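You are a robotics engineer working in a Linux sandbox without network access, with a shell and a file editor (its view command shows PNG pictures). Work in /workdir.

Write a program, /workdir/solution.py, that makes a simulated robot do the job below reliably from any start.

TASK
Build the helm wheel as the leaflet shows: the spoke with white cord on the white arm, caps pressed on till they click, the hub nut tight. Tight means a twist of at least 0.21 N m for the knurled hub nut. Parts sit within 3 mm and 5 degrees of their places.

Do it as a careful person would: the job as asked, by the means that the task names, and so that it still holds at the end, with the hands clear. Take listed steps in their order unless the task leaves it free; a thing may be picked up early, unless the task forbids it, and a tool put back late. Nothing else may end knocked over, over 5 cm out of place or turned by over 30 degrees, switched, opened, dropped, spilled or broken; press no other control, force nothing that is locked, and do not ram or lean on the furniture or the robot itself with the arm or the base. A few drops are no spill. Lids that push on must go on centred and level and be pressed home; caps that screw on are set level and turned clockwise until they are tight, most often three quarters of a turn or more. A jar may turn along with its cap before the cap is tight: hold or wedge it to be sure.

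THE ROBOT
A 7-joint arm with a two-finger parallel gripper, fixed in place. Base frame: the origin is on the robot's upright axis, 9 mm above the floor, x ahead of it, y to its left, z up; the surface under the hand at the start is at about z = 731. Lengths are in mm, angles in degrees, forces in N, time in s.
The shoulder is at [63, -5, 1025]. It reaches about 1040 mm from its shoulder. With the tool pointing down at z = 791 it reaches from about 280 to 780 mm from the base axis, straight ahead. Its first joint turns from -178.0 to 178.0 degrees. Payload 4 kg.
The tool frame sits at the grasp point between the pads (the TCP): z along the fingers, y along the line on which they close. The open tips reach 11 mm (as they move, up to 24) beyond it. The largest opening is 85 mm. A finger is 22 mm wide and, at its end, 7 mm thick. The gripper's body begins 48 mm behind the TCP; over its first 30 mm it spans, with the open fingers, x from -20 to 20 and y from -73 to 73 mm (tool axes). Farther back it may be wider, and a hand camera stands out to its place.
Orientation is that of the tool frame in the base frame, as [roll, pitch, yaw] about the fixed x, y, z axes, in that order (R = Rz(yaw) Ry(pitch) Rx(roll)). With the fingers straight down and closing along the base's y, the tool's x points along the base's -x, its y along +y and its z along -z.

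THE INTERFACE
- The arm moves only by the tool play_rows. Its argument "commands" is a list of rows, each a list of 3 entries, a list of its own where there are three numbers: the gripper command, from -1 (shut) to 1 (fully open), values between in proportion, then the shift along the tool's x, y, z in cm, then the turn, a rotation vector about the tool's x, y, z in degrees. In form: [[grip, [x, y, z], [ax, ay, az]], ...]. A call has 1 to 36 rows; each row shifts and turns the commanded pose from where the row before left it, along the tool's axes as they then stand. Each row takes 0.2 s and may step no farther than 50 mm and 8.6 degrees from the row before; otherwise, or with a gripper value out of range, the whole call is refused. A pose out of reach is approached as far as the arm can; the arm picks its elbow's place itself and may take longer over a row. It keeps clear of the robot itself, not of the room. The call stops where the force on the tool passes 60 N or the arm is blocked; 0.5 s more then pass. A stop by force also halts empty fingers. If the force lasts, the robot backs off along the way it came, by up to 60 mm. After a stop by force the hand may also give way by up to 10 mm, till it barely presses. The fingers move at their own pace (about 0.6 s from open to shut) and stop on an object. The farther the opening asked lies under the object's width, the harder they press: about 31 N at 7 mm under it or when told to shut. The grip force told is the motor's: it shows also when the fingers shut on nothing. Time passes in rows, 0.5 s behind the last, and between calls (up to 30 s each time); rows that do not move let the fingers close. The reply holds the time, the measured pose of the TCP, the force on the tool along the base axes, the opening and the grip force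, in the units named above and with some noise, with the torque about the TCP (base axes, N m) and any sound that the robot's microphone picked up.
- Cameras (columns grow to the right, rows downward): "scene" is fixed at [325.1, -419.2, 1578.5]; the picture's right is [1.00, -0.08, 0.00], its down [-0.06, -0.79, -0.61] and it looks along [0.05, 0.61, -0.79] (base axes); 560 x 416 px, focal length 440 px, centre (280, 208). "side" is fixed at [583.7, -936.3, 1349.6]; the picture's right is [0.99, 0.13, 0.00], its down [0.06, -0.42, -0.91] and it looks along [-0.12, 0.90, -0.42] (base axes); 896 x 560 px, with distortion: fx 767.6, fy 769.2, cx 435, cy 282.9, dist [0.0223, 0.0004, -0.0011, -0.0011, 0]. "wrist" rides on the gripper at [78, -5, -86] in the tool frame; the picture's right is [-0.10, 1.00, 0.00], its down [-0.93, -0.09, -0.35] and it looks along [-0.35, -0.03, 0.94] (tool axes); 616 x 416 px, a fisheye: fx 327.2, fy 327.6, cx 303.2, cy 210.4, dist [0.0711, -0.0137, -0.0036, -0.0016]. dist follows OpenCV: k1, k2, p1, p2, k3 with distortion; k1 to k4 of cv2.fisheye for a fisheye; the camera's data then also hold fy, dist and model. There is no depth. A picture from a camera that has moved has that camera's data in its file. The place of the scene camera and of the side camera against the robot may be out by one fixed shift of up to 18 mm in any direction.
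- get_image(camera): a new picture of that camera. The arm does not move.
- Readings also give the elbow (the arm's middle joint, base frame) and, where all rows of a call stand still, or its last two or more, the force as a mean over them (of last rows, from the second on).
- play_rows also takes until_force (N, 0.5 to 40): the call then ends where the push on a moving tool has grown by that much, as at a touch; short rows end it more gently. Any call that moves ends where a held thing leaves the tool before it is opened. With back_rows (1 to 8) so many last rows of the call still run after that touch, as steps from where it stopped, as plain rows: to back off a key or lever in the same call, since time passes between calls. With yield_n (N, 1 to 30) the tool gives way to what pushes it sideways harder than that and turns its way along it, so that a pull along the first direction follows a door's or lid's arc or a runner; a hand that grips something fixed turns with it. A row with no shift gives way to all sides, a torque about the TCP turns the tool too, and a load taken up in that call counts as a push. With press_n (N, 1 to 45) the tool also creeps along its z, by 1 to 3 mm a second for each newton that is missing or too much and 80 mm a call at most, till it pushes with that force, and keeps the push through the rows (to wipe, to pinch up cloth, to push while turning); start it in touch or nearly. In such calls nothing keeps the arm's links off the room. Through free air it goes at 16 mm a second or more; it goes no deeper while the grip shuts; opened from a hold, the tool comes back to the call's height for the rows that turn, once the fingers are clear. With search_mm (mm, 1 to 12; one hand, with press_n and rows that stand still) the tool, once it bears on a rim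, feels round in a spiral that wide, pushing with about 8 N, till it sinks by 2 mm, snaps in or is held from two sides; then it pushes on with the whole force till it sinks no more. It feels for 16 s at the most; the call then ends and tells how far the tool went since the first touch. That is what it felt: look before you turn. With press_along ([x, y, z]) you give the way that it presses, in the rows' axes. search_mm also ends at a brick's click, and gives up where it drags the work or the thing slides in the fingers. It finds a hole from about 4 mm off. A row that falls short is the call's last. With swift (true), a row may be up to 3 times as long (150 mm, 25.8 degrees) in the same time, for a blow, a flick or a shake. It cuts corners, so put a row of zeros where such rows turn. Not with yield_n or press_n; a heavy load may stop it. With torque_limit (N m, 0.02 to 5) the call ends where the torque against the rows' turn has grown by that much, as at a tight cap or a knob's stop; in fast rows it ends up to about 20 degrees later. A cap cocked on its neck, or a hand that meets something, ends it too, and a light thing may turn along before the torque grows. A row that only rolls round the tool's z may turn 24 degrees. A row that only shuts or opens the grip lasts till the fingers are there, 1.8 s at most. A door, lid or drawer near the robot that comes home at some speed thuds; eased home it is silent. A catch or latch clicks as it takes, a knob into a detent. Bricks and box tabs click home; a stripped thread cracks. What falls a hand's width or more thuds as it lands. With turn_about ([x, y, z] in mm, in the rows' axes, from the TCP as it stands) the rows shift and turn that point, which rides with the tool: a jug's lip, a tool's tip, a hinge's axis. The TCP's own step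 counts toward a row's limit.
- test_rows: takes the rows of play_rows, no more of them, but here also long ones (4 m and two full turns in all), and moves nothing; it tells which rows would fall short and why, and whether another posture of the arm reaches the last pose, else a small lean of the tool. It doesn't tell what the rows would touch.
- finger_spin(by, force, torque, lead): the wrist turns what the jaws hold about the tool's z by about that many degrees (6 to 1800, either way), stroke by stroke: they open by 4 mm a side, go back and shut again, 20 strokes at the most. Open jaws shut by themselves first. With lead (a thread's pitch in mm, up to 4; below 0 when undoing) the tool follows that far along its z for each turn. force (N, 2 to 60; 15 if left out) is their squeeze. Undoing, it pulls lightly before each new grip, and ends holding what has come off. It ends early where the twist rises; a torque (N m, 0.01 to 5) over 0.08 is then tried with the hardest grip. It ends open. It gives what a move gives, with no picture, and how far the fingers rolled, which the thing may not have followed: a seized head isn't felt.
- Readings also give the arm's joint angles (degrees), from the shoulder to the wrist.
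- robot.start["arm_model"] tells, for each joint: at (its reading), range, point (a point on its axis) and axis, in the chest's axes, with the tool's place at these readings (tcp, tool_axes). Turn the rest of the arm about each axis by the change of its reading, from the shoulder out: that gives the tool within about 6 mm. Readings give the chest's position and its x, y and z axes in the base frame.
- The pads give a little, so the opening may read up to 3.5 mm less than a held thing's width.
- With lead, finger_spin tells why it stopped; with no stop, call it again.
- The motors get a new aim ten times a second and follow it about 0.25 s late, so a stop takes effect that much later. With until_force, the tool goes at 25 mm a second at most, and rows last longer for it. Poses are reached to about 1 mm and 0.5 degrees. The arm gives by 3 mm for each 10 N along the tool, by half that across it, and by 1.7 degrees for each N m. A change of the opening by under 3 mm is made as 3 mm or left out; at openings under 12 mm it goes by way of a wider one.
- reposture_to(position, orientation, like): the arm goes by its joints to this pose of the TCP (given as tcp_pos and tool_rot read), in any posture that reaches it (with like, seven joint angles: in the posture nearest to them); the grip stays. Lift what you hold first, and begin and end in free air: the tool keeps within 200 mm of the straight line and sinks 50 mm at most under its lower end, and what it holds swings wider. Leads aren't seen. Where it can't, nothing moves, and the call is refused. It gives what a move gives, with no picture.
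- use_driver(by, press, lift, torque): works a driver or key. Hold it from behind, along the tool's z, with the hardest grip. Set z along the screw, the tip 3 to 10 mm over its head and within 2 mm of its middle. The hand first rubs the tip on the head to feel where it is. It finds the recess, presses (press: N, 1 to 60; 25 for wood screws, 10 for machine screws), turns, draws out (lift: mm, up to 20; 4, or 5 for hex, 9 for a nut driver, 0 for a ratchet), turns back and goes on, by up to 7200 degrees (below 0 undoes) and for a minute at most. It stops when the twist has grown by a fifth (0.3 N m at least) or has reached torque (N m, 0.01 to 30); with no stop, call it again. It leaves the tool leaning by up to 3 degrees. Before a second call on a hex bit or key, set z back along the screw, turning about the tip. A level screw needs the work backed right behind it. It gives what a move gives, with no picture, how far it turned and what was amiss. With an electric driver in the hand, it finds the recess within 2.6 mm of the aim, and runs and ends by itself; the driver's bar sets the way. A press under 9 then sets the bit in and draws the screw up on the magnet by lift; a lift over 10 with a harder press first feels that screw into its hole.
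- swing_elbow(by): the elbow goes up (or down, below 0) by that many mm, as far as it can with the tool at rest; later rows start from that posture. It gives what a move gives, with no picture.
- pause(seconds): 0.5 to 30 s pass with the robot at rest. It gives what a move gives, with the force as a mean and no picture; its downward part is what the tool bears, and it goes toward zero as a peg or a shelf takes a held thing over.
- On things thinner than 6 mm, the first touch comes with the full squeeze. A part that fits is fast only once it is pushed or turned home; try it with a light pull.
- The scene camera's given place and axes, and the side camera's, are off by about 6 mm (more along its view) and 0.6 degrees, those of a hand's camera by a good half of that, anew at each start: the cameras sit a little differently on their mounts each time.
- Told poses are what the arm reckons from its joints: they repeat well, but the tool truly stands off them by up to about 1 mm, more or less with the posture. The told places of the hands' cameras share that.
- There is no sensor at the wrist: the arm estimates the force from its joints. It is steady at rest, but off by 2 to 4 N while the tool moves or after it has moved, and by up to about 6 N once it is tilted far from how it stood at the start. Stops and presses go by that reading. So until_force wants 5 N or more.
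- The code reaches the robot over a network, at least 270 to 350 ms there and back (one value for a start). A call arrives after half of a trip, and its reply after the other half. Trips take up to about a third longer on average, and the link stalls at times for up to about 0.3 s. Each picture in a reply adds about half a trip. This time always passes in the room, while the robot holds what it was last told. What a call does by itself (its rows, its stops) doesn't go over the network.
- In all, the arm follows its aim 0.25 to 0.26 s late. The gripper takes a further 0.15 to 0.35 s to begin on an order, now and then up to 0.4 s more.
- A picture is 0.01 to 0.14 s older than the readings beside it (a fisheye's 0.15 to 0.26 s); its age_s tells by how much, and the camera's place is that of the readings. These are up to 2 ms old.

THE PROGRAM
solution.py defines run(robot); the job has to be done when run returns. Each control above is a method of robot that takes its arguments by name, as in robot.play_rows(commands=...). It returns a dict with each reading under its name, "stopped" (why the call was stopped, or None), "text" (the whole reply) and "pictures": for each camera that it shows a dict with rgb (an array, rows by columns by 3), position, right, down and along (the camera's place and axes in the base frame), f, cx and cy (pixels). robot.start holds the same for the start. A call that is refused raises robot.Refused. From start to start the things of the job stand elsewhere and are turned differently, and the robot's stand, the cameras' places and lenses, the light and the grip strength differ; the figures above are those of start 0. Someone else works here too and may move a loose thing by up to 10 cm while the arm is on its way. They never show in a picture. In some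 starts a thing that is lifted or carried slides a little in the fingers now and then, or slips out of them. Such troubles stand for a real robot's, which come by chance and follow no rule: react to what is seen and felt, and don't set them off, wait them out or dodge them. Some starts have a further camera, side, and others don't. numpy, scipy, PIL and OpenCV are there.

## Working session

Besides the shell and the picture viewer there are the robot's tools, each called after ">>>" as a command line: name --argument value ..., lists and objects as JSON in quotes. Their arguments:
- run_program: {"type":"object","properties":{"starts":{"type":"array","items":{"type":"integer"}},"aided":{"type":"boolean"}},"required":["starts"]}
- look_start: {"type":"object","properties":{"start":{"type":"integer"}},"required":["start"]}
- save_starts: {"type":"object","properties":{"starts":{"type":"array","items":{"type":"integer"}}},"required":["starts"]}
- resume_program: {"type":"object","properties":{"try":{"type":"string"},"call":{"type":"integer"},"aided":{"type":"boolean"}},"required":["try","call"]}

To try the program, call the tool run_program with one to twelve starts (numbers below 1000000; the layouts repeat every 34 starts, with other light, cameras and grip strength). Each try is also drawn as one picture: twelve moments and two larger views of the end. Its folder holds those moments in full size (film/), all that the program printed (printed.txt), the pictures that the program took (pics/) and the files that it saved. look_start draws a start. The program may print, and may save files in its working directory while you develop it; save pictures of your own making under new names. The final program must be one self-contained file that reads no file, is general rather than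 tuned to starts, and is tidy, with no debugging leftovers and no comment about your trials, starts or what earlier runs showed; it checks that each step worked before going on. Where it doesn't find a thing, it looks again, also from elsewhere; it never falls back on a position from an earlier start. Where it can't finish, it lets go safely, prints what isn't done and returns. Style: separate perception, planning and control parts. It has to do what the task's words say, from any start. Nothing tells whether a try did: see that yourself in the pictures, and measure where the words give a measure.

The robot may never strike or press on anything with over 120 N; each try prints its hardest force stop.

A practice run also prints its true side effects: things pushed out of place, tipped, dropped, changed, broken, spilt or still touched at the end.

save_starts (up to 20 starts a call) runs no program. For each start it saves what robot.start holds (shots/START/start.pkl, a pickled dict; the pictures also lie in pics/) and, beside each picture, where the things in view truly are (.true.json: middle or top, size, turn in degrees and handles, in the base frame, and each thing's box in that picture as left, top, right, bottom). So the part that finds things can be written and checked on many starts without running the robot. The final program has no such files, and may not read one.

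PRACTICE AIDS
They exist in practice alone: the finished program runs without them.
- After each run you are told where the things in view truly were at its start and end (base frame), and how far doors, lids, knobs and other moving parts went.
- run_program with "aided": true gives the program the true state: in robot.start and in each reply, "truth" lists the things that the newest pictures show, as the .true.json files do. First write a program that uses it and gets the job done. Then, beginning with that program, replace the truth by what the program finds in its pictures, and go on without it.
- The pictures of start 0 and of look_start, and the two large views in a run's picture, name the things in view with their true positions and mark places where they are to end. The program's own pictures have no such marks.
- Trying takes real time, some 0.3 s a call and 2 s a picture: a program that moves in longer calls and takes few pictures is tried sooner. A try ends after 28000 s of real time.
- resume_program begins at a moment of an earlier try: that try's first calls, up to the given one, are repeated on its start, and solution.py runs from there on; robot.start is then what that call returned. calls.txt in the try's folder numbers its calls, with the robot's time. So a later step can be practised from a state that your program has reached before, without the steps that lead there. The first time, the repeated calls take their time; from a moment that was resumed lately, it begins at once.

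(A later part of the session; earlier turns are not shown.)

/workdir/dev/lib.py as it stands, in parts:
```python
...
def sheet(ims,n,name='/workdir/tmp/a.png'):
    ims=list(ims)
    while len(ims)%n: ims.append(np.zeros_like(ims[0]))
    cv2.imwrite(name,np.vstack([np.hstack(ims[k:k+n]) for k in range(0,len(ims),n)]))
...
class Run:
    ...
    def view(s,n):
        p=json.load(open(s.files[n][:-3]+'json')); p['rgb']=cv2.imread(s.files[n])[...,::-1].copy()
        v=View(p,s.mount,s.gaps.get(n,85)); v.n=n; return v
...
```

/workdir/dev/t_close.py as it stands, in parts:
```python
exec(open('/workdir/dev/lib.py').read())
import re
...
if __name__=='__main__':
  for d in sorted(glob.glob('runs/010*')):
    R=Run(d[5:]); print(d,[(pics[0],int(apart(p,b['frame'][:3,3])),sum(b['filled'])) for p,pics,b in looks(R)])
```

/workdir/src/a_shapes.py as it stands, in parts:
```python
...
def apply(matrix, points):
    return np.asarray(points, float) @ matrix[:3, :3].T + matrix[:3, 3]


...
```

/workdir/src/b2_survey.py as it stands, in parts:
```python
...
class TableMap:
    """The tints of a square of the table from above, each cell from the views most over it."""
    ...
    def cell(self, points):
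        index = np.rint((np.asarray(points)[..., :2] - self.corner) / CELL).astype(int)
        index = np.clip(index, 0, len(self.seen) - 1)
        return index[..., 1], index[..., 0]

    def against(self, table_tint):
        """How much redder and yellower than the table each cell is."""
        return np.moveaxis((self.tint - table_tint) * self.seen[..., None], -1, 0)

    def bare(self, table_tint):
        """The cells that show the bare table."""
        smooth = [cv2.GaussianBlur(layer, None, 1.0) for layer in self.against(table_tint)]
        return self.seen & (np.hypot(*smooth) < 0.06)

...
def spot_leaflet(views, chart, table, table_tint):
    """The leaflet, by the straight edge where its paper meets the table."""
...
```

```bash
cd /workdir && cat src/e_task.py
```

```text
# ======================================================================================
# The job
# ======================================================================================

NOMINAL_TABLE = 735.0
SURVEY_HEIGHT = 320.0
KINDS = ("plate", "rim", "spoke", "nut", "cap")     # the larger ones first
TIGHT, FIRM = 0.26, 0.42    # N m: the twist that counts as tight, and the one tried after it
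HIGHEST_SEATED = {"cap": 3.5, "nut": 12.8, "spoke": 4.0, "rim": 4.0, "plate": 4.0}


class Builder:
    def __init__(self, robot):
        self.robot, self.arm, self.reach = robot, Arm(robot), Reach(robot.start)
        self.bench = Bench(self.reach)
        self.load = None        # the part in the fingers, with its pose in the tool's axes
        self.doubts = []        # points round which things have to be looked at again
        self.wheel_lost = False

    # ---- getting about ---------------------------------------------------------------

    def travel(self, goal, opening=None):
        arm = self.arm
        if opening is not None and not self.load:
            arm.opening = opening
        tools = self.bench.route(arm.aim, arm.joints[6], goal, max(arm.gap, arm.opening), self.load)
        if tools is None:
            raise Setback("no free way leads there")
        arm.follow(tools)
        arm.raise_elbow()
        self.check_load()

    def overview(self, radius, azimuth, table):
        """A picture from high over the table."""
        pitch = np.interp(radius, [400, 640], [15, 22])
        self.travel(pointing_down(self.reach.at(radius, azimuth, table + SURVEY_HEIGHT), azimuth, pitch), 85)
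        return self.arm.look()

    def overview_of(self, point, table):
        radius = np.clip(self.reach.radius(point) - 50, 350, 640)
        return self.overview(radius, self.reach.azimuth(point), table)

    def close_views(self, point):
        views = []
        for tool in self.bench.viewpoints(point):
            self.travel(tool, 85)
            views.append(self.arm.look())
        return views if len(views) > 1 else views + [self.overview_of(point, self.bench.table)]

    # ---- finding things --------------------------------------------------------------

    def find_frame(self):
        start = self.robot.start
        hints = [spot_frame([View(picture)], start["tcp_pos"], 700, NOMINAL_TABLE)[:2]
                 for picture in start["pictures"].values()]
        spots = [place[:3, 3] for place, _ in sorted(hints, key=lambda hint: -hint[1])]
        spots += [self.reach.at(radius, azimuth, 0) for radius in (420, 640)
                  for azimuth in (0, 30, -30, 60, -60, 90, -90)]
        self.arm.move(raised(self.arm.aim, max(NOMINAL_TABLE + SURVEY_HEIGHT - self.arm.aim[2, 3], 0)))
        for spot in spots:
            for _ in range(2):
                view = self.overview_of(spot, NOMINAL_TABLE)
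                guess, score, _ = spot_frame([view], spot, 350, NOMINAL_TABLE)
                fit = fit_shape(SHAPES["frame"], guess, [view], (15, 15, 30, 0, 0, 4), (6, 6, 25, 0, 0, 0))
                if fit.quality > 0.55 and fit.count > 400:
                    return fit.place
                if score < 0.4:
                    break
                spot = guess[:3, 3]
        raise Setback("the wheel frame was not found")

    def calibrate_on(self, frame):
        """Looks at the frame from all round, which tells its pose and the camera's true mount."""
        azimuth, views, sightings = self.reach.azimuth(frame[:3, 3]), [], []
        for ahead, aside, height, turn, pitch, roll in (
                (0, 0, 170, 0, 0, 0), (0, -40, 110, 90, 0, 0), (20, 0, 110, 150, 0, 0),
                (30, 0, 120, 0, 22, 0), (-40, 30, 130, 0, 0, 20), (-40, -30, 130, 0, 0, -20),
                (0, 30, 110, -100, 0, 0)):
            position = apply(pose(*frame[:3, 3], azimuth), (ahead, aside, height))
            tool = pointing_down(position, azimuth + turn, pitch, roll)
            if not self.reach.allows(tool):
                continue
            self.travel(tool)
            view, leeway = self.arm.look(), (9, 9, 9, 2, 2, 3)
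            fit = fit_shape(SHAPES["frame"], frame, [view], leeway, (9, 9, 6, 0, 0, 0))
            fit = fit_shape(SHAPES["frame"], fit.place, [view], leeway)
            if fit.quality < 0.55:
                raise Setback("the wheel frame has moved")
            views.append(view)
            sightings.append(inverse(view.camera) @ fit.place)
            frame = calibrate(self.arm.mount, views, sightings, frame)
        white, _, self.bench.tint = spot_frame(views, frame[:3, 3], 150, frame[2, 3])
        self.bench.frame = frame @ pose(yaw=60 * round((yaw_of(white) - yaw_of(frame)) / 60))

    def survey(self):
        """Looks over the whole table for the leaflet and the parts that are missing."""
        bench, middle = self.bench, self.bench.frame[:3, 3]
        azimuth = self.reach.azimuth(middle)
        self.overview_of(middle, bench.table)
        stations = [(400, turn) for turn in range(-70, 71, 28)] + [(640, turn) for turn in range(66, -67, -22)]
        views = [self.overview(radius, azimuth + turn, bench.table) for radius, turn in stations]
        if bench.leaflet is None:
            chart = TableMap(views, middle, 560, bench.table + 3)
            bench.leaflet = spot_leaflet(views, chart, bench.table, bench.tint).place
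        chart = TableMap(views, middle, 800, bench.table + 11, bench.leaflet)
        if bench.top is None:
            bench.top = TableTop(chart, bench.tint)
        self.take_inventory(views, chart, close=False)
        return [patch for kind in KINDS if bench.missing(kind) for patch in stray_patches(kind, chart, bench)[:3]]

    def search(self, kind):
        """Looks for the parts of a kind afresh: over the whole table, then from nearby."""
        bench = self.bench
        bench.loose = [part for part in bench.loose if part.kind != kind]
        points = self.survey() + [part.place[:3, 3] for part in bench.loose if part.kind == kind]
        points += [bench.frame[:3, 3]] * bool(bench.missing(kind))
        for point in points:
            if all(apart(point, other) > 70 for other in self.doubts):
                self.doubts.append(point)

    def look_around(self, point):
        """Looks afresh at what lies round a point."""
        bench, views = self.bench, self.close_views(point)
        if apart(point, bench.frame[:3, 3]) < 230:
            self.find_wheel(views)
        bench.loose = [part for part in bench.loose if apart(part.place[:3, 3], point) > 130]
        self.take_inventory(views, TableMap(views, point, 250, bench.table + 11, bench.leaflet), close=True)
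        for kind in KINDS:
            if bench.missing(kind):
                self.find_fallen(kind, views, point)

    def take_inventory(self, views, chart, close):
        """Finds the missing parts that lie on the table."""
        for kind in KINDS:
            if self.bench.missing(kind):
                self.bench.loose += spot_parts(kind, views, chart, self.bench, close)[:self.bench.missing(kind)]

    def find_fallen(self, kind, views, point):
        """Finds a part that has fallen on its pins or on top of something."""
        bench = self.bench
        slots = [slot for slot in bench.open_slots() if slot.kind == kind
                 and apart(bench.seated(slot).place[:3, 3], point) < 160]
        for slot in slots:
            height = height_in_slot(slot, views, bench)
            if height is not None and -7 < height - HIGHEST_SEATED[kind] < 3 * (kind in DOMED):
                slot.filled = True
                return
        part = Traces(kind, views, point, bench).find(
            [raised(bench.seated(slot).place, share * slot.rise) for slot in slots for share in (0.4, 0.9)
             if kind not in DOMED and apart(bench.seated(slot).place[:3, 3], point) < 70])
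        if part:
            bench.loose.append(part)

    def fit_wheel(self, views, screens=()):
        """The wheel as these views show it; the pose that is kept follows it as it creeps."""
        bench = self.bench
        fit = fit_shape(bench.wheel_shape(), bench.frame, views, (1.5, 1.5, 0.5, 0.07, 0.07, 0.7),
                        (2.5, 2.5, 0, 0, 0, 1.2), screens)
        self.wheel_lost = fit.quality < 0.5
        if self.wheel_lost:
            raise Setback("the wheel has moved")
        x, y, _, _, _, yaw = untwist(inverse(bench.frame) @ fit.place) * min(fit.count / 2000, 1)
        bench.frame = bench.frame @ pose(x, y, 0, yaw)
        return fit.place

    def find_wheel(self, views):
        """Finds the wheel again after it may have been moved."""
        bench, shape = self.bench, self.bench.wheel_shape()

        def fit_from(guess):
            return fit_shape(shape, guess, views, (9, 9, 0, 0, 0, 4), (12, 12, 0, 0, 0, 5))

        fit = fit_from(bench.frame)
        if fit.quality < 0.55:
            x, y, _ = spot_frame(views, bench.frame[:3, 3], 300, bench.table)[0][:3, 3]
            fits = [fit_from(pose(x, y, bench.table, yaw_of(bench.frame) + turn)) for turn in range(-60, 61, 8)]
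            fit = max(fits, key=lambda f: f.quality - abs(wrap(yaw_of(f.place) - yaw_of(bench.frame))) / 3000)
        if fit.quality > 0.5:
            bench.frame, self.wheel_lost = fit.place, False

    def height_of(self, slot):
        """Takes a picture and tells how far over its seat a slot's part is, or None."""
        view = self.arm.look()
        self.fit_wheel([view])
        return height_in_slot(slot, [view], self.bench)

    # ---- handling --------------------------------------------------------------------

    def check_load(self):
        if self.load and self.arm.gap < 12:
            kind, self.load = self.load.kind, None
            raise Setback(f"the {kind} slipped out")

    def pick(self, grasp):
        arm, bench, part = self.arm, self.bench, grasp.part
        self.travel(grasp.tool @ pose(z=-45), grasp.opening)
        fit = settle(part.kind, part.place, [arm.look()], screens=bench.screens())
        if fit.quality < 0.5:
            raise Setback(f"the {part.kind} does not lie as it did")
        tool, part.place = fit.place @ inverse(part.place) @ grasp.tool, fit.place
        arm.move(tool @ pose(z=-28))
        bench.shunned.append(tool)
        if arm.feel_to(tool) and (inverse(tool) @ arm.tool)[2, 3] < -2:
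            raise Setback("the fingers met something")
        arm.grip(0)
        if abs(arm.gap - grasp.width) > 3:
            self.let_go()
            raise Setback(f"the fingers missed the {part.kind}")
        bench.shunned.pop()
        bench.loose.remove(part)
        x, _, z = (inverse(arm.tool) @ tool)[:3, 3]
        self.load = replace(part, place=pose(x, 0, z) @ grasp.held)
        arm.move(raised(arm.aim, 30))

    def let_go(self):
        """Opens the fingers, the lower one staying where it is, and draws them back."""
        arm, slope = self.arm, self.arm.aim[2, 1]
        arm.opening, self.load = min(arm.gap + 7, 85), None
        arm.play([arm.aim, arm.aim @ pose(y=3.5 * np.sign(slope) * (abs(slope) > 0.5))])
        arm.grip(arm.opening)
        arm.move(arm.aim @ pose(z=-15), step=4)
        arm.move(raised(arm.aim @ pose(z=-10), 25))

    def set_down(self):
        arm, bench, load = self.arm, self.bench, self.load
        tool = bench.resting_pose(load, arm.aim, arm.gap, bench.open_slots())
        if tool is None:
            raise Setback("there is no room on the table")
        self.travel(raised(tool, 30))
        arm.feel_to(raised(tool, -1), step=3)
        self.doubts.append((tool @ load.place)[:3, 3])
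        self.let_go()

    def seat(self, slot, seat):
        """Puts the held part on its pins."""
        arm, bench, clicks = self.arm, self.bench, self.arm.clicks
        self.travel(raised(bench.frame @ seat @ inverse(self.load.place), slot.rise + 10))
        if not any(self.lower_into(slot, seat, feel_round) for feel_round in (False, True, True)):
            raise Setback(f"the {slot.name} does not go on")
        slot.filled, slot.efforts = True, 0
        slot.fastened = slot.kind == "cap" and arm.clicks > clicks
        if slot.kind == "nut":
            self.load = None
            arm.spin(600, TIGHT)
        self.let_go()
        if slot.kind != "nut" and not self.shows_seated(slot, self.height_of(slot)):
            slot.filled = False
            raise Setback(f"the {slot.name} is not seen in its place")

    @staticmethod
    def shows_seated(slot, height):
        return height is not None and height < HIGHEST_SEATED[slot.kind] + 3 * (slot.kind in DOMED)

    def lower_into(self, slot, seat, feel_round):
        """Lines the held part up by a picture and lowers it; if it doesn't go on, lifts it again."""
        arm, load, view = self.arm, self.load, self.arm.look()
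        self.check_load()
        held = fit_held(load.kind, view.tool @ load.place, view).place
        load.place = inverse(view.tool) @ held
        frame = self.fit_wheel([view], [(SHAPES[load.kind], held)])
        goal = raised(frame, self.bench.table - frame[2, 3]) @ seat @ inverse(load.place)
        first, *way = way_in(slot, goal, frame @ seat)
        arm.move(first)
        arm.feel_along(way, force=10)
        self.check_load()
        height = (arm.tool - goal)[2, 3]
        if feel_round and height > HIGHEST_SEATED[slot.kind]:
            height = (arm.feel_for_hole() - goal)[2, 3]
            self.check_load()
        if height > HIGHEST_SEATED[slot.kind]:
            arm.move(raised(arm.aim, (goal - arm.aim)[2, 3] + slot.rise + 10))
        return height <= HIGHEST_SEATED[slot.kind]

    def press_cap(self, slot):
        """Presses a cap home with the shut finger tips, more briskly each time."""
        arm, clicks = self.arm, self.arm.clicks
        tool = self.bench.poke_pose(apply(self.bench.seated(slot).place, SHAPES["cap"].top * UP), 0)
        self.travel(raised(tool, 25), 0)
        arm.grip(0)
        arm.move(raised(tool, 6))
        arm.feel_to(raised(tool, -32), force=40, step=min(1.5 + 1.75 * slot.efforts, 5))
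        arm.move(raised(tool, 30))
        slot.efforts += 1
        slot.fastened = arm.clicks > clicks
        if not slot.fastened:
            arm.grip(40)
            slot.filled = self.shows_seated(slot, self.height_of(slot))
        if not slot.filled:
            raise Setback(f"the {slot.name} has come off")

    def tighten_nut(self, slot):
        """Takes the nut by its knurl and screws it on; once it is tight, gives it a firmer twist."""
        arm, bench, width = self.arm, self.bench, GRIP_WIDTH["nut"]
        self.travel(raised(bench.poke_pose(bench.seated(slot).place[:3, 3], width), 50), width + 12)
        height = self.height_of(slot)
        tips = apply(bench.seated(slot).place, (5 if height is None else max(height, 1)) * UP)
        tool = bench.poke_pose(tips, width)
        arm.move(raised(tool, 30))
        arm.feel_to(tool)
        arm.grip(0)
        slot.efforts += 1
        if abs(arm.gap - width) > 2:
            slot.filled = False
            self.let_go()
            raise Setback("the nut is not on the stud")
        if arm.spin(1800, TIGHT) and (height is None or height < 4):
            arm.spin(300, FIRM)
            slot.fastened = True
        self.let_go()

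    def shift_wheel(self, shift):
        """Slides the wheel over the table by its stud."""
        arm, bench = self.arm, self.bench
        tool = bench.poke_pose(apply(bench.frame, (30 if bench.empty("plate") else 42) * UP), STUD_WIDTH)
        self.travel(raised(tool, 45), 30)
        self.fit_wheel([arm.look()])
        if arm.feel_to(tool) and (arm.tool - tool)[2, 3] > 3:
            raise Setback("the fingers met something")
        arm.grip(0)
        blocked = arm.feel_to(pose(*shift) @ tool, force=25, step=3)
        bench.frame = pose(*(arm.tool - tool)[:2, 3]) @ bench.frame
        self.let_go()
        if blocked:
            raise Setback("the wheel does not slide")
        self.doubts.append(bench.frame[:3, 3])

    def back_off(self):
        """After a setback: notes where it happened and gets the hand into free air, in a good posture."""
        arm = self.arm
        arm.rest()
        if self.load and arm.gap < 12:
            self.load = None
        if arm.tool[2, 3] < NOMINAL_TABLE + 140:
            self.doubts = [point for point in self.doubts if apart(point, arm.tool[:3, 3]) > 50]
            self.doubts.append(apply(arm.tool, 25 * UP))
            arm.move(raised(arm.aim @ pose(z=-10), 20))
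        _, azimuth, height, turn, _, _ = self.reach.polar(arm.tool)
        if arm.joints[5] < 0 or abs(arm.joints[4]) > 120 or abs(arm.joints[2]) > 70:
            safe = pointing_down(self.reach.at(450, azimuth, NOMINAL_TABLE + SURVEY_HEIGHT + 30), azimuth)
            arm.play(arm.line(raised(arm.aim, safe[2, 3] - height), 15))
            arm.reposture(safe, azimuth)

    # ---- the steps -------------------------------------------------------------------

    def advance(self):
        """Does the next thing that the wheel needs; tells whether it could."""
        bench = self.bench
        unfastened = [slot for slot in bench.slots if slot.to_fasten]
        if bench.frame is None:
            self.calibrate_on(self.find_frame())
        elif bench.top is None:
            self.doubts = self.survey()
        elif self.wheel_lost:
            self.find_wheel(self.close_views(bench.frame[:3, 3]))
            self.wheel_lost = False
        elif self.load:
            self.set_down()
        elif self.doubts:
            self.look_around(self.doubts.pop(0))
        elif unfastened:
            (self.press_cap if unfastened[0].kind == "cap" else self.tighten_nut)(unfastened[0])
        else:
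            return self.fetch(bench.open_slots())
        return True

    def fetch(self, slots):
        """Brings a part to one of these slots, or clears the way for that; tells whether it could."""
        bench, shift = self.bench, self.bench.frame_shift()
        if shift is None:
            grasp = bench.next_grasp(slots)
            shift = None if grasp else bench.freeing_shift(slots[0])
        else:
            grasp = bench.easiest_of(bench.swept_by(shift))
        if grasp:
            self.pick(grasp)
            if grasp.slot:
                self.seat(grasp.slot, grasp.seat)
        elif shift is not None:
            self.shift_wheel(shift)
        return bool(grasp) or shift is not None

    def inspect(self):
        """Looks the wheel over and draws the hand back; returns the slots that do not show their part home."""
        bench = self.bench
        views = self.close_views(bench.frame[:3, 3]) + [self.overview_of(bench.frame[:3, 3], bench.table)]
        self.find_wheel(views)
        heights = {slot: height_in_slot(slot, views, bench) for slot in bench.slots}
        return [slot for slot, height in heights.items() if height is None or height > 3]

    def build(self):
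        """Works through the leaflet till all is done or nothing has helped for a long while."""
        bench, idle, searches, best = self.bench, 0, 0, 0
        while (bench.open_slots() or any(slot.to_fasten for slot in bench.slots)) and idle < 60 and searches < 4:
            try:
                if not self.advance():
                    searches += 1
                    self.search(bench.open_slots()[0].kind)
            except Setback as setback:
                print(f"setback: {setback}")
                with suppress(Setback):
                    self.back_off()
            filled, idle = sum(slot.filled for slot in bench.slots), idle + 1
            if filled > best:
                best, idle, searches = filled, 0, 0

    def finish(self):
        """Empties the hand, checks the wheel and says what is left undone."""
        undone = [slot for slot in self.bench.slots if not slot.done]
        with suppress(Setback):
            if self.load:
                self.set_down()
        with suppress(Setback):
            if self.load:
                self.arm.feel_to(raised(self.arm.aim, self.bench.table - self.arm.aim[2, 3]))
                self.let_go()
            if self.bench.top is not None:
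                undone += [slot for slot in self.inspect() if slot.done]
        print("not done: " + ", ".join(slot.name for slot in undone) if undone else "the wheel is built")


def run(robot):
    builder = Builder(robot)
    builder.build()
    builder.finish()
```

```bash
cd /workdir && cat dev/shim.py dev/lib.py dev/t_leaf.py
```

```text
# ---- development shim ----
import time as _time, pickle as _pickle, traceback as _tb, builtins as _bi
np.set_printoptions(precision=2, suppress=True, linewidth=200)
_out = open('out.txt', 'w'); _rec = []; _N = dict(call=0, pic=0); _t0 = _time.time()
def _log(*a): _out.write(' '.join(map(str, a)) + '\n'); _out.flush()
def print(*a): _log('PRINT', *a); _bi.print(*[str(x).replace('stopped in row ','')[:48] for x in a])
def print_debug(*a): _log('   DBG', *a)
class _Spy:
    def __init__(s, r): s._r = r; s.start = r.start; s.Refused = r.Refused
    def __getattr__(s, name):
        def f(**k):
            r = getattr(s._r, name)(**k); _N['call'] += 1
            if name == 'get_image':
                _N['pic'] += 1; _log('#%d' % _N['call'], 'PIC', _N['pic'])
                if r.get('truth'): _rec.append(dict(tag='truth', pic=_N['pic'], truth=r['truth']))
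                return r
            o = {a: b for a, b in k.items() if a not in ('commands', 'seconds')}
            if 'commands' in k: c = k['commands']; o['n'] = len(c); o['g'] = round((c[0][0] + 1) * 42.5); o['d'] = np.round(10 * np.sum([x[1] for x in c], 0), 1).tolist()
            t = ' ; '.join(l for l in r['text'].split('\n') if not l.startswith(('chest', 'joints allow', 'elbow')))
            for a, b in (('time_s: ', 't'), ('tcp_pos: ', ''), ('tool_rot: ', ''), ('ft_force: ', 'F'), ('moment: ', 'M'), ('finger_gap: ', 'gap'), ('grasp_force: ', 'gf'), ('joint angles: ', 'q'), (', ', ' '), (' ; ', ' ')): t = t.replace(a, b)
            _log('#%d' % _N['call'], name, ' '.join('%s=%s' % x for x in o.items()).replace(', ', ' '), '|', t, '| STOP ' + str(r['stopped']) if r.get('stopped') else '')
            return r
        return f
_vi = View.__init__
def _view_init(s, *a, **k): _vi(s, *a, **k); s.n = _N['pic']; _rec.append(dict(tag='view', pic=s.n, gap=s.gap))
View.__init__ = _view_init
_fs = fit_shape
def fit_shape(shape, guess, views, leeway, search=None, screens=()):
    t = _time.time(); f = _fs(shape, guess, views, leeway, search, screens)
    if _inside: return f
    return _note(f, t, shape, guess, views, leeway, search, screens)
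_inside = []; _st = settle
def settle(kind, guess, views, search=4.0, screens=()):
    t = _time.time(); _inside.append(1); f = _st(kind, guess, views, search, screens); _inside.pop()
    return _note(f, t, SHAPES[kind], guess, views, None, search, screens) if len(views) == 1 else f
def _note(f, t, shape, guess, views, leeway, search, screens):
    nm = lambda x: next((k for k, v in SHAPES.items() if v is x), 'wheel')
    if len(views) == 1: _log('   fit', nm(shape), 'pic', views[0].n, 'q %.2f n %d' % (f.quality, f.count), untwist(inverse(guess) @ f.place), '%.1fs' % (_time.time() - t))
    if views: _rec.append(dict(tag='fit', shape=nm(shape), guess=guess, place=f.place, q=f.quality, pics=[v.n for v in views], gaps=[v.gap for v in views], told=views[0].mount.told, true=views[0].mount.true, leeway=leeway, search=search, screens=[(nm(a), b) for a, b in screens], filled=[s.filled for s in _B[0].bench.slots]))
    return f
def _desc(x):
    if isinstance(x, Slot): return x.name
    if isinstance(x, Grasp): return 'grasp(%s -> %s cost=%.0f open=%.0f polar=%s)' % (_desc(x.part), _desc(x.slot), x.cost, x.opening, _B[0].reach.polar(x.tool).round())
    if isinstance(x, Part): return '%s%s@%.0f,%.0f/%.0f s%.2f' % (x.kind, '*' * x.king + ('!%.0f' % np.degrees(np.arccos(x.place[2, 2].clip(-1, 1))) if x.place[2, 2] < .999 else ''), *x.place[:2, 3], yaw_of(x.place), x.score)
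    if isinstance(x, np.ndarray) and x.shape == (4, 4): return str(untwist(x))
    return str(x)[:60] if isinstance(x, (int, float, str, bool, np.ndarray, np.generic)) or x is None else type(x).__name__
def _wrap(name):
    g = getattr(Builder, name)
    def f(s, *a, **k):
        _log('==', name, *map(_desc, a), '(%.0fs)' % (_time.time() - _t0))
        try: r = g(s, *a, **k)
        except Setback as e: _log('== SETBACK in', name, e); raise
        if name in ('survey', 'look_around'): _log('   loose', len(s.bench.loose), *map(_desc, s.bench.loose))
        if name == 'sits_on': _log('   ->', r)
        if name == 'calibrate_on': _log('   mount', untwist(inverse(s.arm.mount.told) @ s.arm.mount.true), 'frame', _desc(s.bench.frame))
        if name in ('survey', 'look_around', 'advance', 'recover'):
            _rec.append(dict(tag='bench', call=_N['call'], pic=_N['pic'], frame=s.bench.frame, leaflet=s.bench.leaflet, tint=s.bench.tint, loose=[dict(vars(p)) for p in s.bench.loose], filled=[x.filled for x in s.bench.slots], told=s.arm.mount.told, true=s.arm.mount.true))
            _pickle.dump(_rec, open('rec.pkl', 'wb'))
        return r
    setattr(Builder, name, f)
for _n in list(vars(Builder)):
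    if callable(vars(Builder)[_n]) and not _n.startswith('_') and _n not in ('travel', 'overview', 'overview_of', 'fit_wheel', 'close_views', 'take_inventory'): _wrap(_n)
_B = []; _bi0 = Builder.__init__
def _binit(s, r): _B.append(s); _bi0(s, r)
Builder.__init__ = _binit
_run = run
def run(robot):
    try: _run(_Spy(robot))
    except Exception: _log(_tb.format_exc()); _bi.print(_tb.format_exc()[-600:])
    _pickle.dump(_rec, open('rec.pkl', 'wb')); _log('END %.0fs' % (_time.time() - _t0), _N)
import glob,pickle,time,sys
for _f in sorted(glob.glob('/workdir/src/*.py')): exec(compile(open(_f).read(),_f,'exec'))
np.set_printoptions(precision=2,suppress=True,linewidth=170)
STARTS=[0,1,3,4,8,9,12,13,14,16,18,21,22,27,31,32]
def toolpose(p,r):
    T=np.eye(4); T[:3,:3]=Rotation.from_euler('xyz',r,degrees=True).as_matrix(); T[:3,3]=p; return T
KIND={'wheel frame':'frame','king spoke':'spoke','spoke':'spoke','rim piece':'rim','hub plate':'plate','pin cap':'cap','hub nut':'nut'}
def tpose(t):
    k=KIND[t['name']]; T=pose(*t['centre'][:2],t['foot_top_z'][0],t['yaw'])
    return k,T@pose(*{'spoke':(9,0),'rim':(0,4.7)}.get(k,(0,0)))
def load(s):
    L=pickle.load(open(f'/workdir/data/s{s}.pkl','rb')); meta=L.pop()
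    M=[inverse(toolpose(e['pos'],e['rot']))@told_pose(e['pic']) for e in L]
    m=Mount(M[0]@twist(np.mean([untwist(inverse(M[0])@x) for x in M],0)))
    V=[]
    for e in L:
        v=View(e['pic'],m,85); v.tag=e['tag']; v.q=e['q']; V.append(v)
    return V,m,meta
def draw(view,items,zoom=2,crop=None,screens=()):
    im=cv2.resize(view.rgb[...,::-1],None,fx=zoom,fy=zoom,interpolation=cv2.INTER_CUBIC); allp=[]
    for shape,place,*col in items:
        p,_=outline(shape,place,view,screens)
        if not len(p): continue
        px=(view.project(apply(place,p))+.5)*zoom-.5; allp.append(px)
        for x,y in px: cv2.circle(im,(int(round(x)),int(round(y))),1 if zoom>2.5 else 0,col[0] if col else (0,255,0),-1)
    if crop:
        c=(np.concatenate(allp).min(0)+np.concatenate(allp).max(0))/2 if allp else np.array(im.shape[1::-1])/2
        im=cv2.getRectSubPix(im,crop,(float(int(c[0]))+.5,float(int(c[1]))+.5))
    return im
def sheet(ims,n,name='/workdir/tmp/a.png'):
    ims=list(ims)
    while len(ims)%n: ims.append(np.zeros_like(ims[0]))
    cv2.imwrite(name,np.vstack([np.hstack(ims[k:k+n]) for k in range(0,len(ims),n)]))
import json
class Run:
    def __init__(s,name):
        s.dir=sorted(glob.glob(f'/workdir/runs/*{name}'))[-1]; s.rec=pickle.load(open(s.dir+'/rec.pkl','rb'))
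        s.files=[None]+sorted((f for f in glob.glob(s.dir+'/pics/*.png') if '/000_' not in f[-16:]),key=lambda f:int(f.split('/')[-1].split('_')[0]))
        s.fits=[r for r in s.rec if r['tag']=='fit']; s.benches=[r for r in s.rec if r['tag']=='bench']
        s.mount=Mount(s.fits[-1]['told']); s.mount.true=s.fits[-1]['true']
        s.gaps={n:g for r in s.fits for n,g in zip(r['pics'],r['gaps'])}
        s.gaps.update({r['pic']:r['gap'] for r in s.rec if r['tag']=='view'})
        s.truth={r['pic']:r['truth'] for r in s.rec if r['tag']=='truth'}
    def view(s,n):
        p=json.load(open(s.files[n][:-3]+'json')); p['rgb']=cv2.imread(s.files[n])[...,::-1].copy()
        v=View(p,s.mount,s.gaps.get(n,85)); v.n=n; return v
    def shape(s,name,filled):
        if name!='wheel': return SHAPES[name]
        sh=SHAPES['frame']
        for sl,f in zip(leaflet_slots(),filled):
            if f: sh=sh.joined(SHAPES[sl.kind],sl.seat)
        return sh
    def show(s,n,zoom=1.5,fits=True):
        v=s.view(n); im=cv2.resize(v.rgb[...,::-1],None,fx=zoom,fy=zoom,interpolation=cv2.INTER_CUBIC)
        last={}
        for r in s.fits:
            if n in r['pics'] and fits: last[r['shape']]=r
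        for k,r in last.items():
            p,_=outline(s.shape(k,r['filled']),r['place'],v,[(s.shape(a,r['filled']),b) for a,b in r['screens']])
            for x,y in (v.project(apply(r['place'],p))+.5)*zoom-.5: cv2.circle(im,(int(round(x)),int(round(y))),1 if zoom>1.9 or k not in("frame","wheel") else 0,(0,255,0) if k in('frame','wheel') else (255,255,0),-1)
        cv2.putText(im,'%d '%n+' '.join('%s %.2f'%(k,r['q']) for k,r in last.items()),(5,18),0,.6,(0,0,255),2); return im
__name__='x'; exec(open('/workdir/dev/t_close.py').read())
_f=fit_shape; last=[]
def fit_shape(*a,**k): f=_f(*a,**k); last.append(f); return f
def go(tag,V,F,tt):
    last.clear(); t0=time.time(); f=spot_leaflet(V,TableMap(V,F[:3,3],560,F[2,3]+3),F[2,3],tt)
    print(tag,'%.0fs'%(time.time()-t0),apply(inverse(f.place),F[:3,3]).round(),' '.join('%.2f/%d'%(x.quality,x.count) for x in last[1::2]),flush=True)
if sys.argv[1]=='old':
    cal=pickle.load(open('data/cal.pkl','rb'))
    for s in [0,4,8,12,13,31]:
        V,m,meta=load(s); m.true,T=cal[s]; V=V[:11]; go(s,V,T,spot_frame(V,T[:3,3],160,T[2,3])[2])
else:
    for d in sorted(glob.glob(f'runs/{sys.argv[1]}*')):
        R=Run(d[5:]); b=[b for b in R.benches if b['leaflet'] is not None][0]; n=b['pic']; go(d[5:],[R.view(k) for k in range(n-12,n+1)],b['frame'],b['tint'])
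```

```bash
cd /workdir && ls runs | tail -20; cat dev/t_close.py | head -60; cat > dev/t_leafview.py <<'E'
exec(open('/workdir/dev/lib.py').read())
ims=[]
for d in sorted(glob.glob('runs/010*')):
    R=Run(d[5:]); b=[b for b in R.benches if b['leaflet'] is not None][0]; n=b['pic']; V=[R.view(k) for k in range(n-12,n+1)]; F=b['frame']
    ch=TableMap(V,F[:3,3],560,F[2,3]+3); red,yel=ch.against(b['tint'])
    im=np.clip(np.stack([128-400*yel,128+0*red,128+400*red],-1),0,255).astype(np.uint8)
    im[ch.bare(b['tint'])]=(255,255,255); im[~ch.seen]=0
    cv2.putText(im,d[5:],(5,20),0,.6,(0,255,0),2)
    ims.append(cv2.resize(im,(400,400)))
sheet(ims,4)
E
python3 dev/t_leafview.py
```

```text
007_start0
007_start22
007_start9
008_start9
009_start0
009_start1
009_start22
009_start3
009_start4
009_start9
010_start0
010_start1
010_start14
010_start21
010_start22
010_start3
010_start4
010_start9
011_start21
012_start14
exec(open('/workdir/dev/lib.py').read())
import re
def looks(R):
    out=[];cur=None
    for l in open(R.dir+'/out.txt'):
        m=re.match(r'== look_around \[(.*)\]',l)
        if m: cur=[np.array([float(x) for x in m[1].split()]),[]]; out.append(cur)
        m=re.match(r'#\d+ PIC (\d+)',l)
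        if m and cur and len(cur[1])<4: cur[1].append(int(m[1]))
    res=[]
    for p,pics in out:
        B=[b for b in R.benches if pics and b['pic']>=pics[-1]]
        if len(pics)==4 and B: res.append((p,pics,B[0]))
    return res
def things(b):
    return [Part('frame',b['frame'])]+[Part(s.kind,b['frame']@s.seat) for s,f in zip(leaflet_slots(),b['filled']) if f],[Part(p['kind'],p['place'],p['score'],p['king']) for p in b['loose']]
_tops={}
def bench_of(R,b):
    B=Bench(Reach(pickle.load(open('/workdir/shots/0/start.pkl','rb')))); B.frame,B.leaflet,B.tint=b['frame'],b['leaflet'],b['tint']
    B.loose=things(b)[1]
    for s,f in zip(B.slots,b['filled']): s.filled=f
    if R.dir not in _tops:
        n=R.benches[0]['pic']; _tops[R.dir]=TableTop(TableMap([R.view(k) for k in range(n-12,n+1)],R.benches[0]['frame'][:3,3],800,B.table+11,B.leaflet),B.tint)
    B.top=_tops[R.dir]; return B
if __name__=='__main__':
  for d in sorted(glob.glob('runs/010*')):
    R=Run(d[5:]); print(d,[(pics[0],int(apart(p,b['frame'][:3,3])),sum(b['filled'])) for p,pics,b in looks(R)])
```

View /workdir/tmp/a.png

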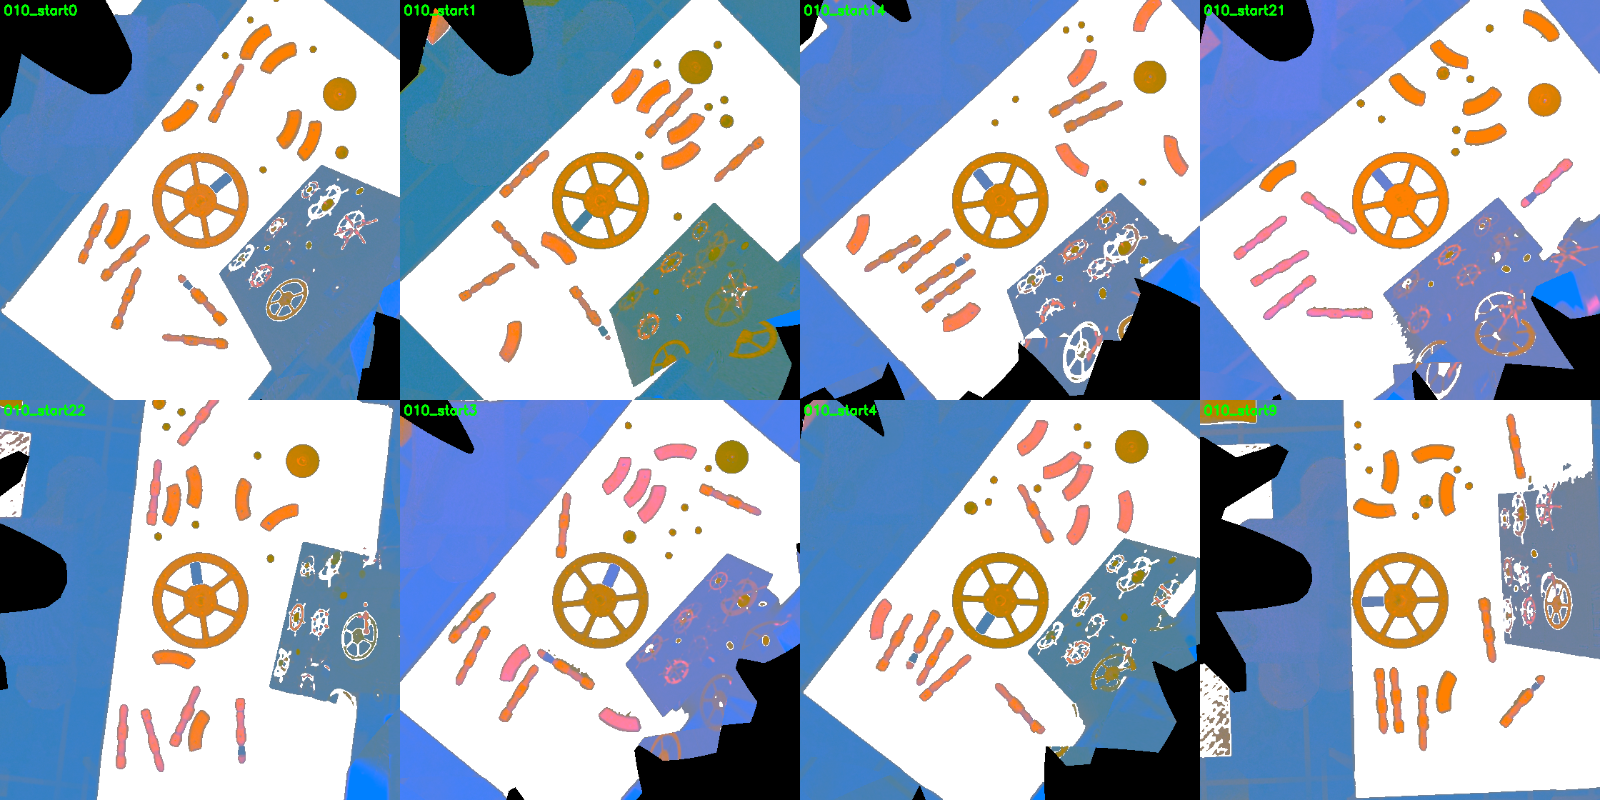

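```bash
cd /workdir && cat > dev/t_leafview.py <<'E'
exec(open('/workdir/dev/lib.py').read())
ims=[]
_b=best_response; keep=[]
def best_response(*a):
    r=_b(*a); keep.append((r[0].copy(),r[1])); return r
_f=fit_shape; last=[]
def fit_shape(*a,**k): f=_f(*a,**k); last.append((a[1],f)); return f
for d in sorted(glob.glob('runs/010*')):
    R=Run(d[5:]); b=[b for b in R.benches if b['leaflet'] is not None][0]; n=b['pic']; V=[R.view(k) for k in range(n-12,n+1)]; F=b['frame']
    ch=TableMap(V,F[:3,3],560,F[2,3]+3); red,yel=ch.against(b['tint'])
    im=np.clip(np.stack([128-400*yel,128+0*red,128+400*red],-1),0,255).astype(np.uint8)
    im[ch.bare(b['tint'])]=(255,255,255); im[~ch.seen]=0
    last.clear(); spot_leaflet(V,ch,F[2,3],b['tint'])
    for P,col in ((last[0][0],(0,0,255)),(last[1][1].place,(0,160,0)),(b['leaflet'],(0,0,0))):
        c=ch.cell(apply(P,[(-210,30,0),(-210,0,0),(210,0,0),(210,30,0)])); cv2.polylines(im,[np.c_[c[1],c[0]].astype(np.int32)],False,col,1)
    cv2.putText(im,d[5:]+' %.2f'%keep[-1][0].max(),(5,20),0,.6,(0,255,0),2)
    ims.append(im[100:,100:])
sheet(ims,4)
E
python3 dev/t_leafview.py
```

```text
(no output)
```

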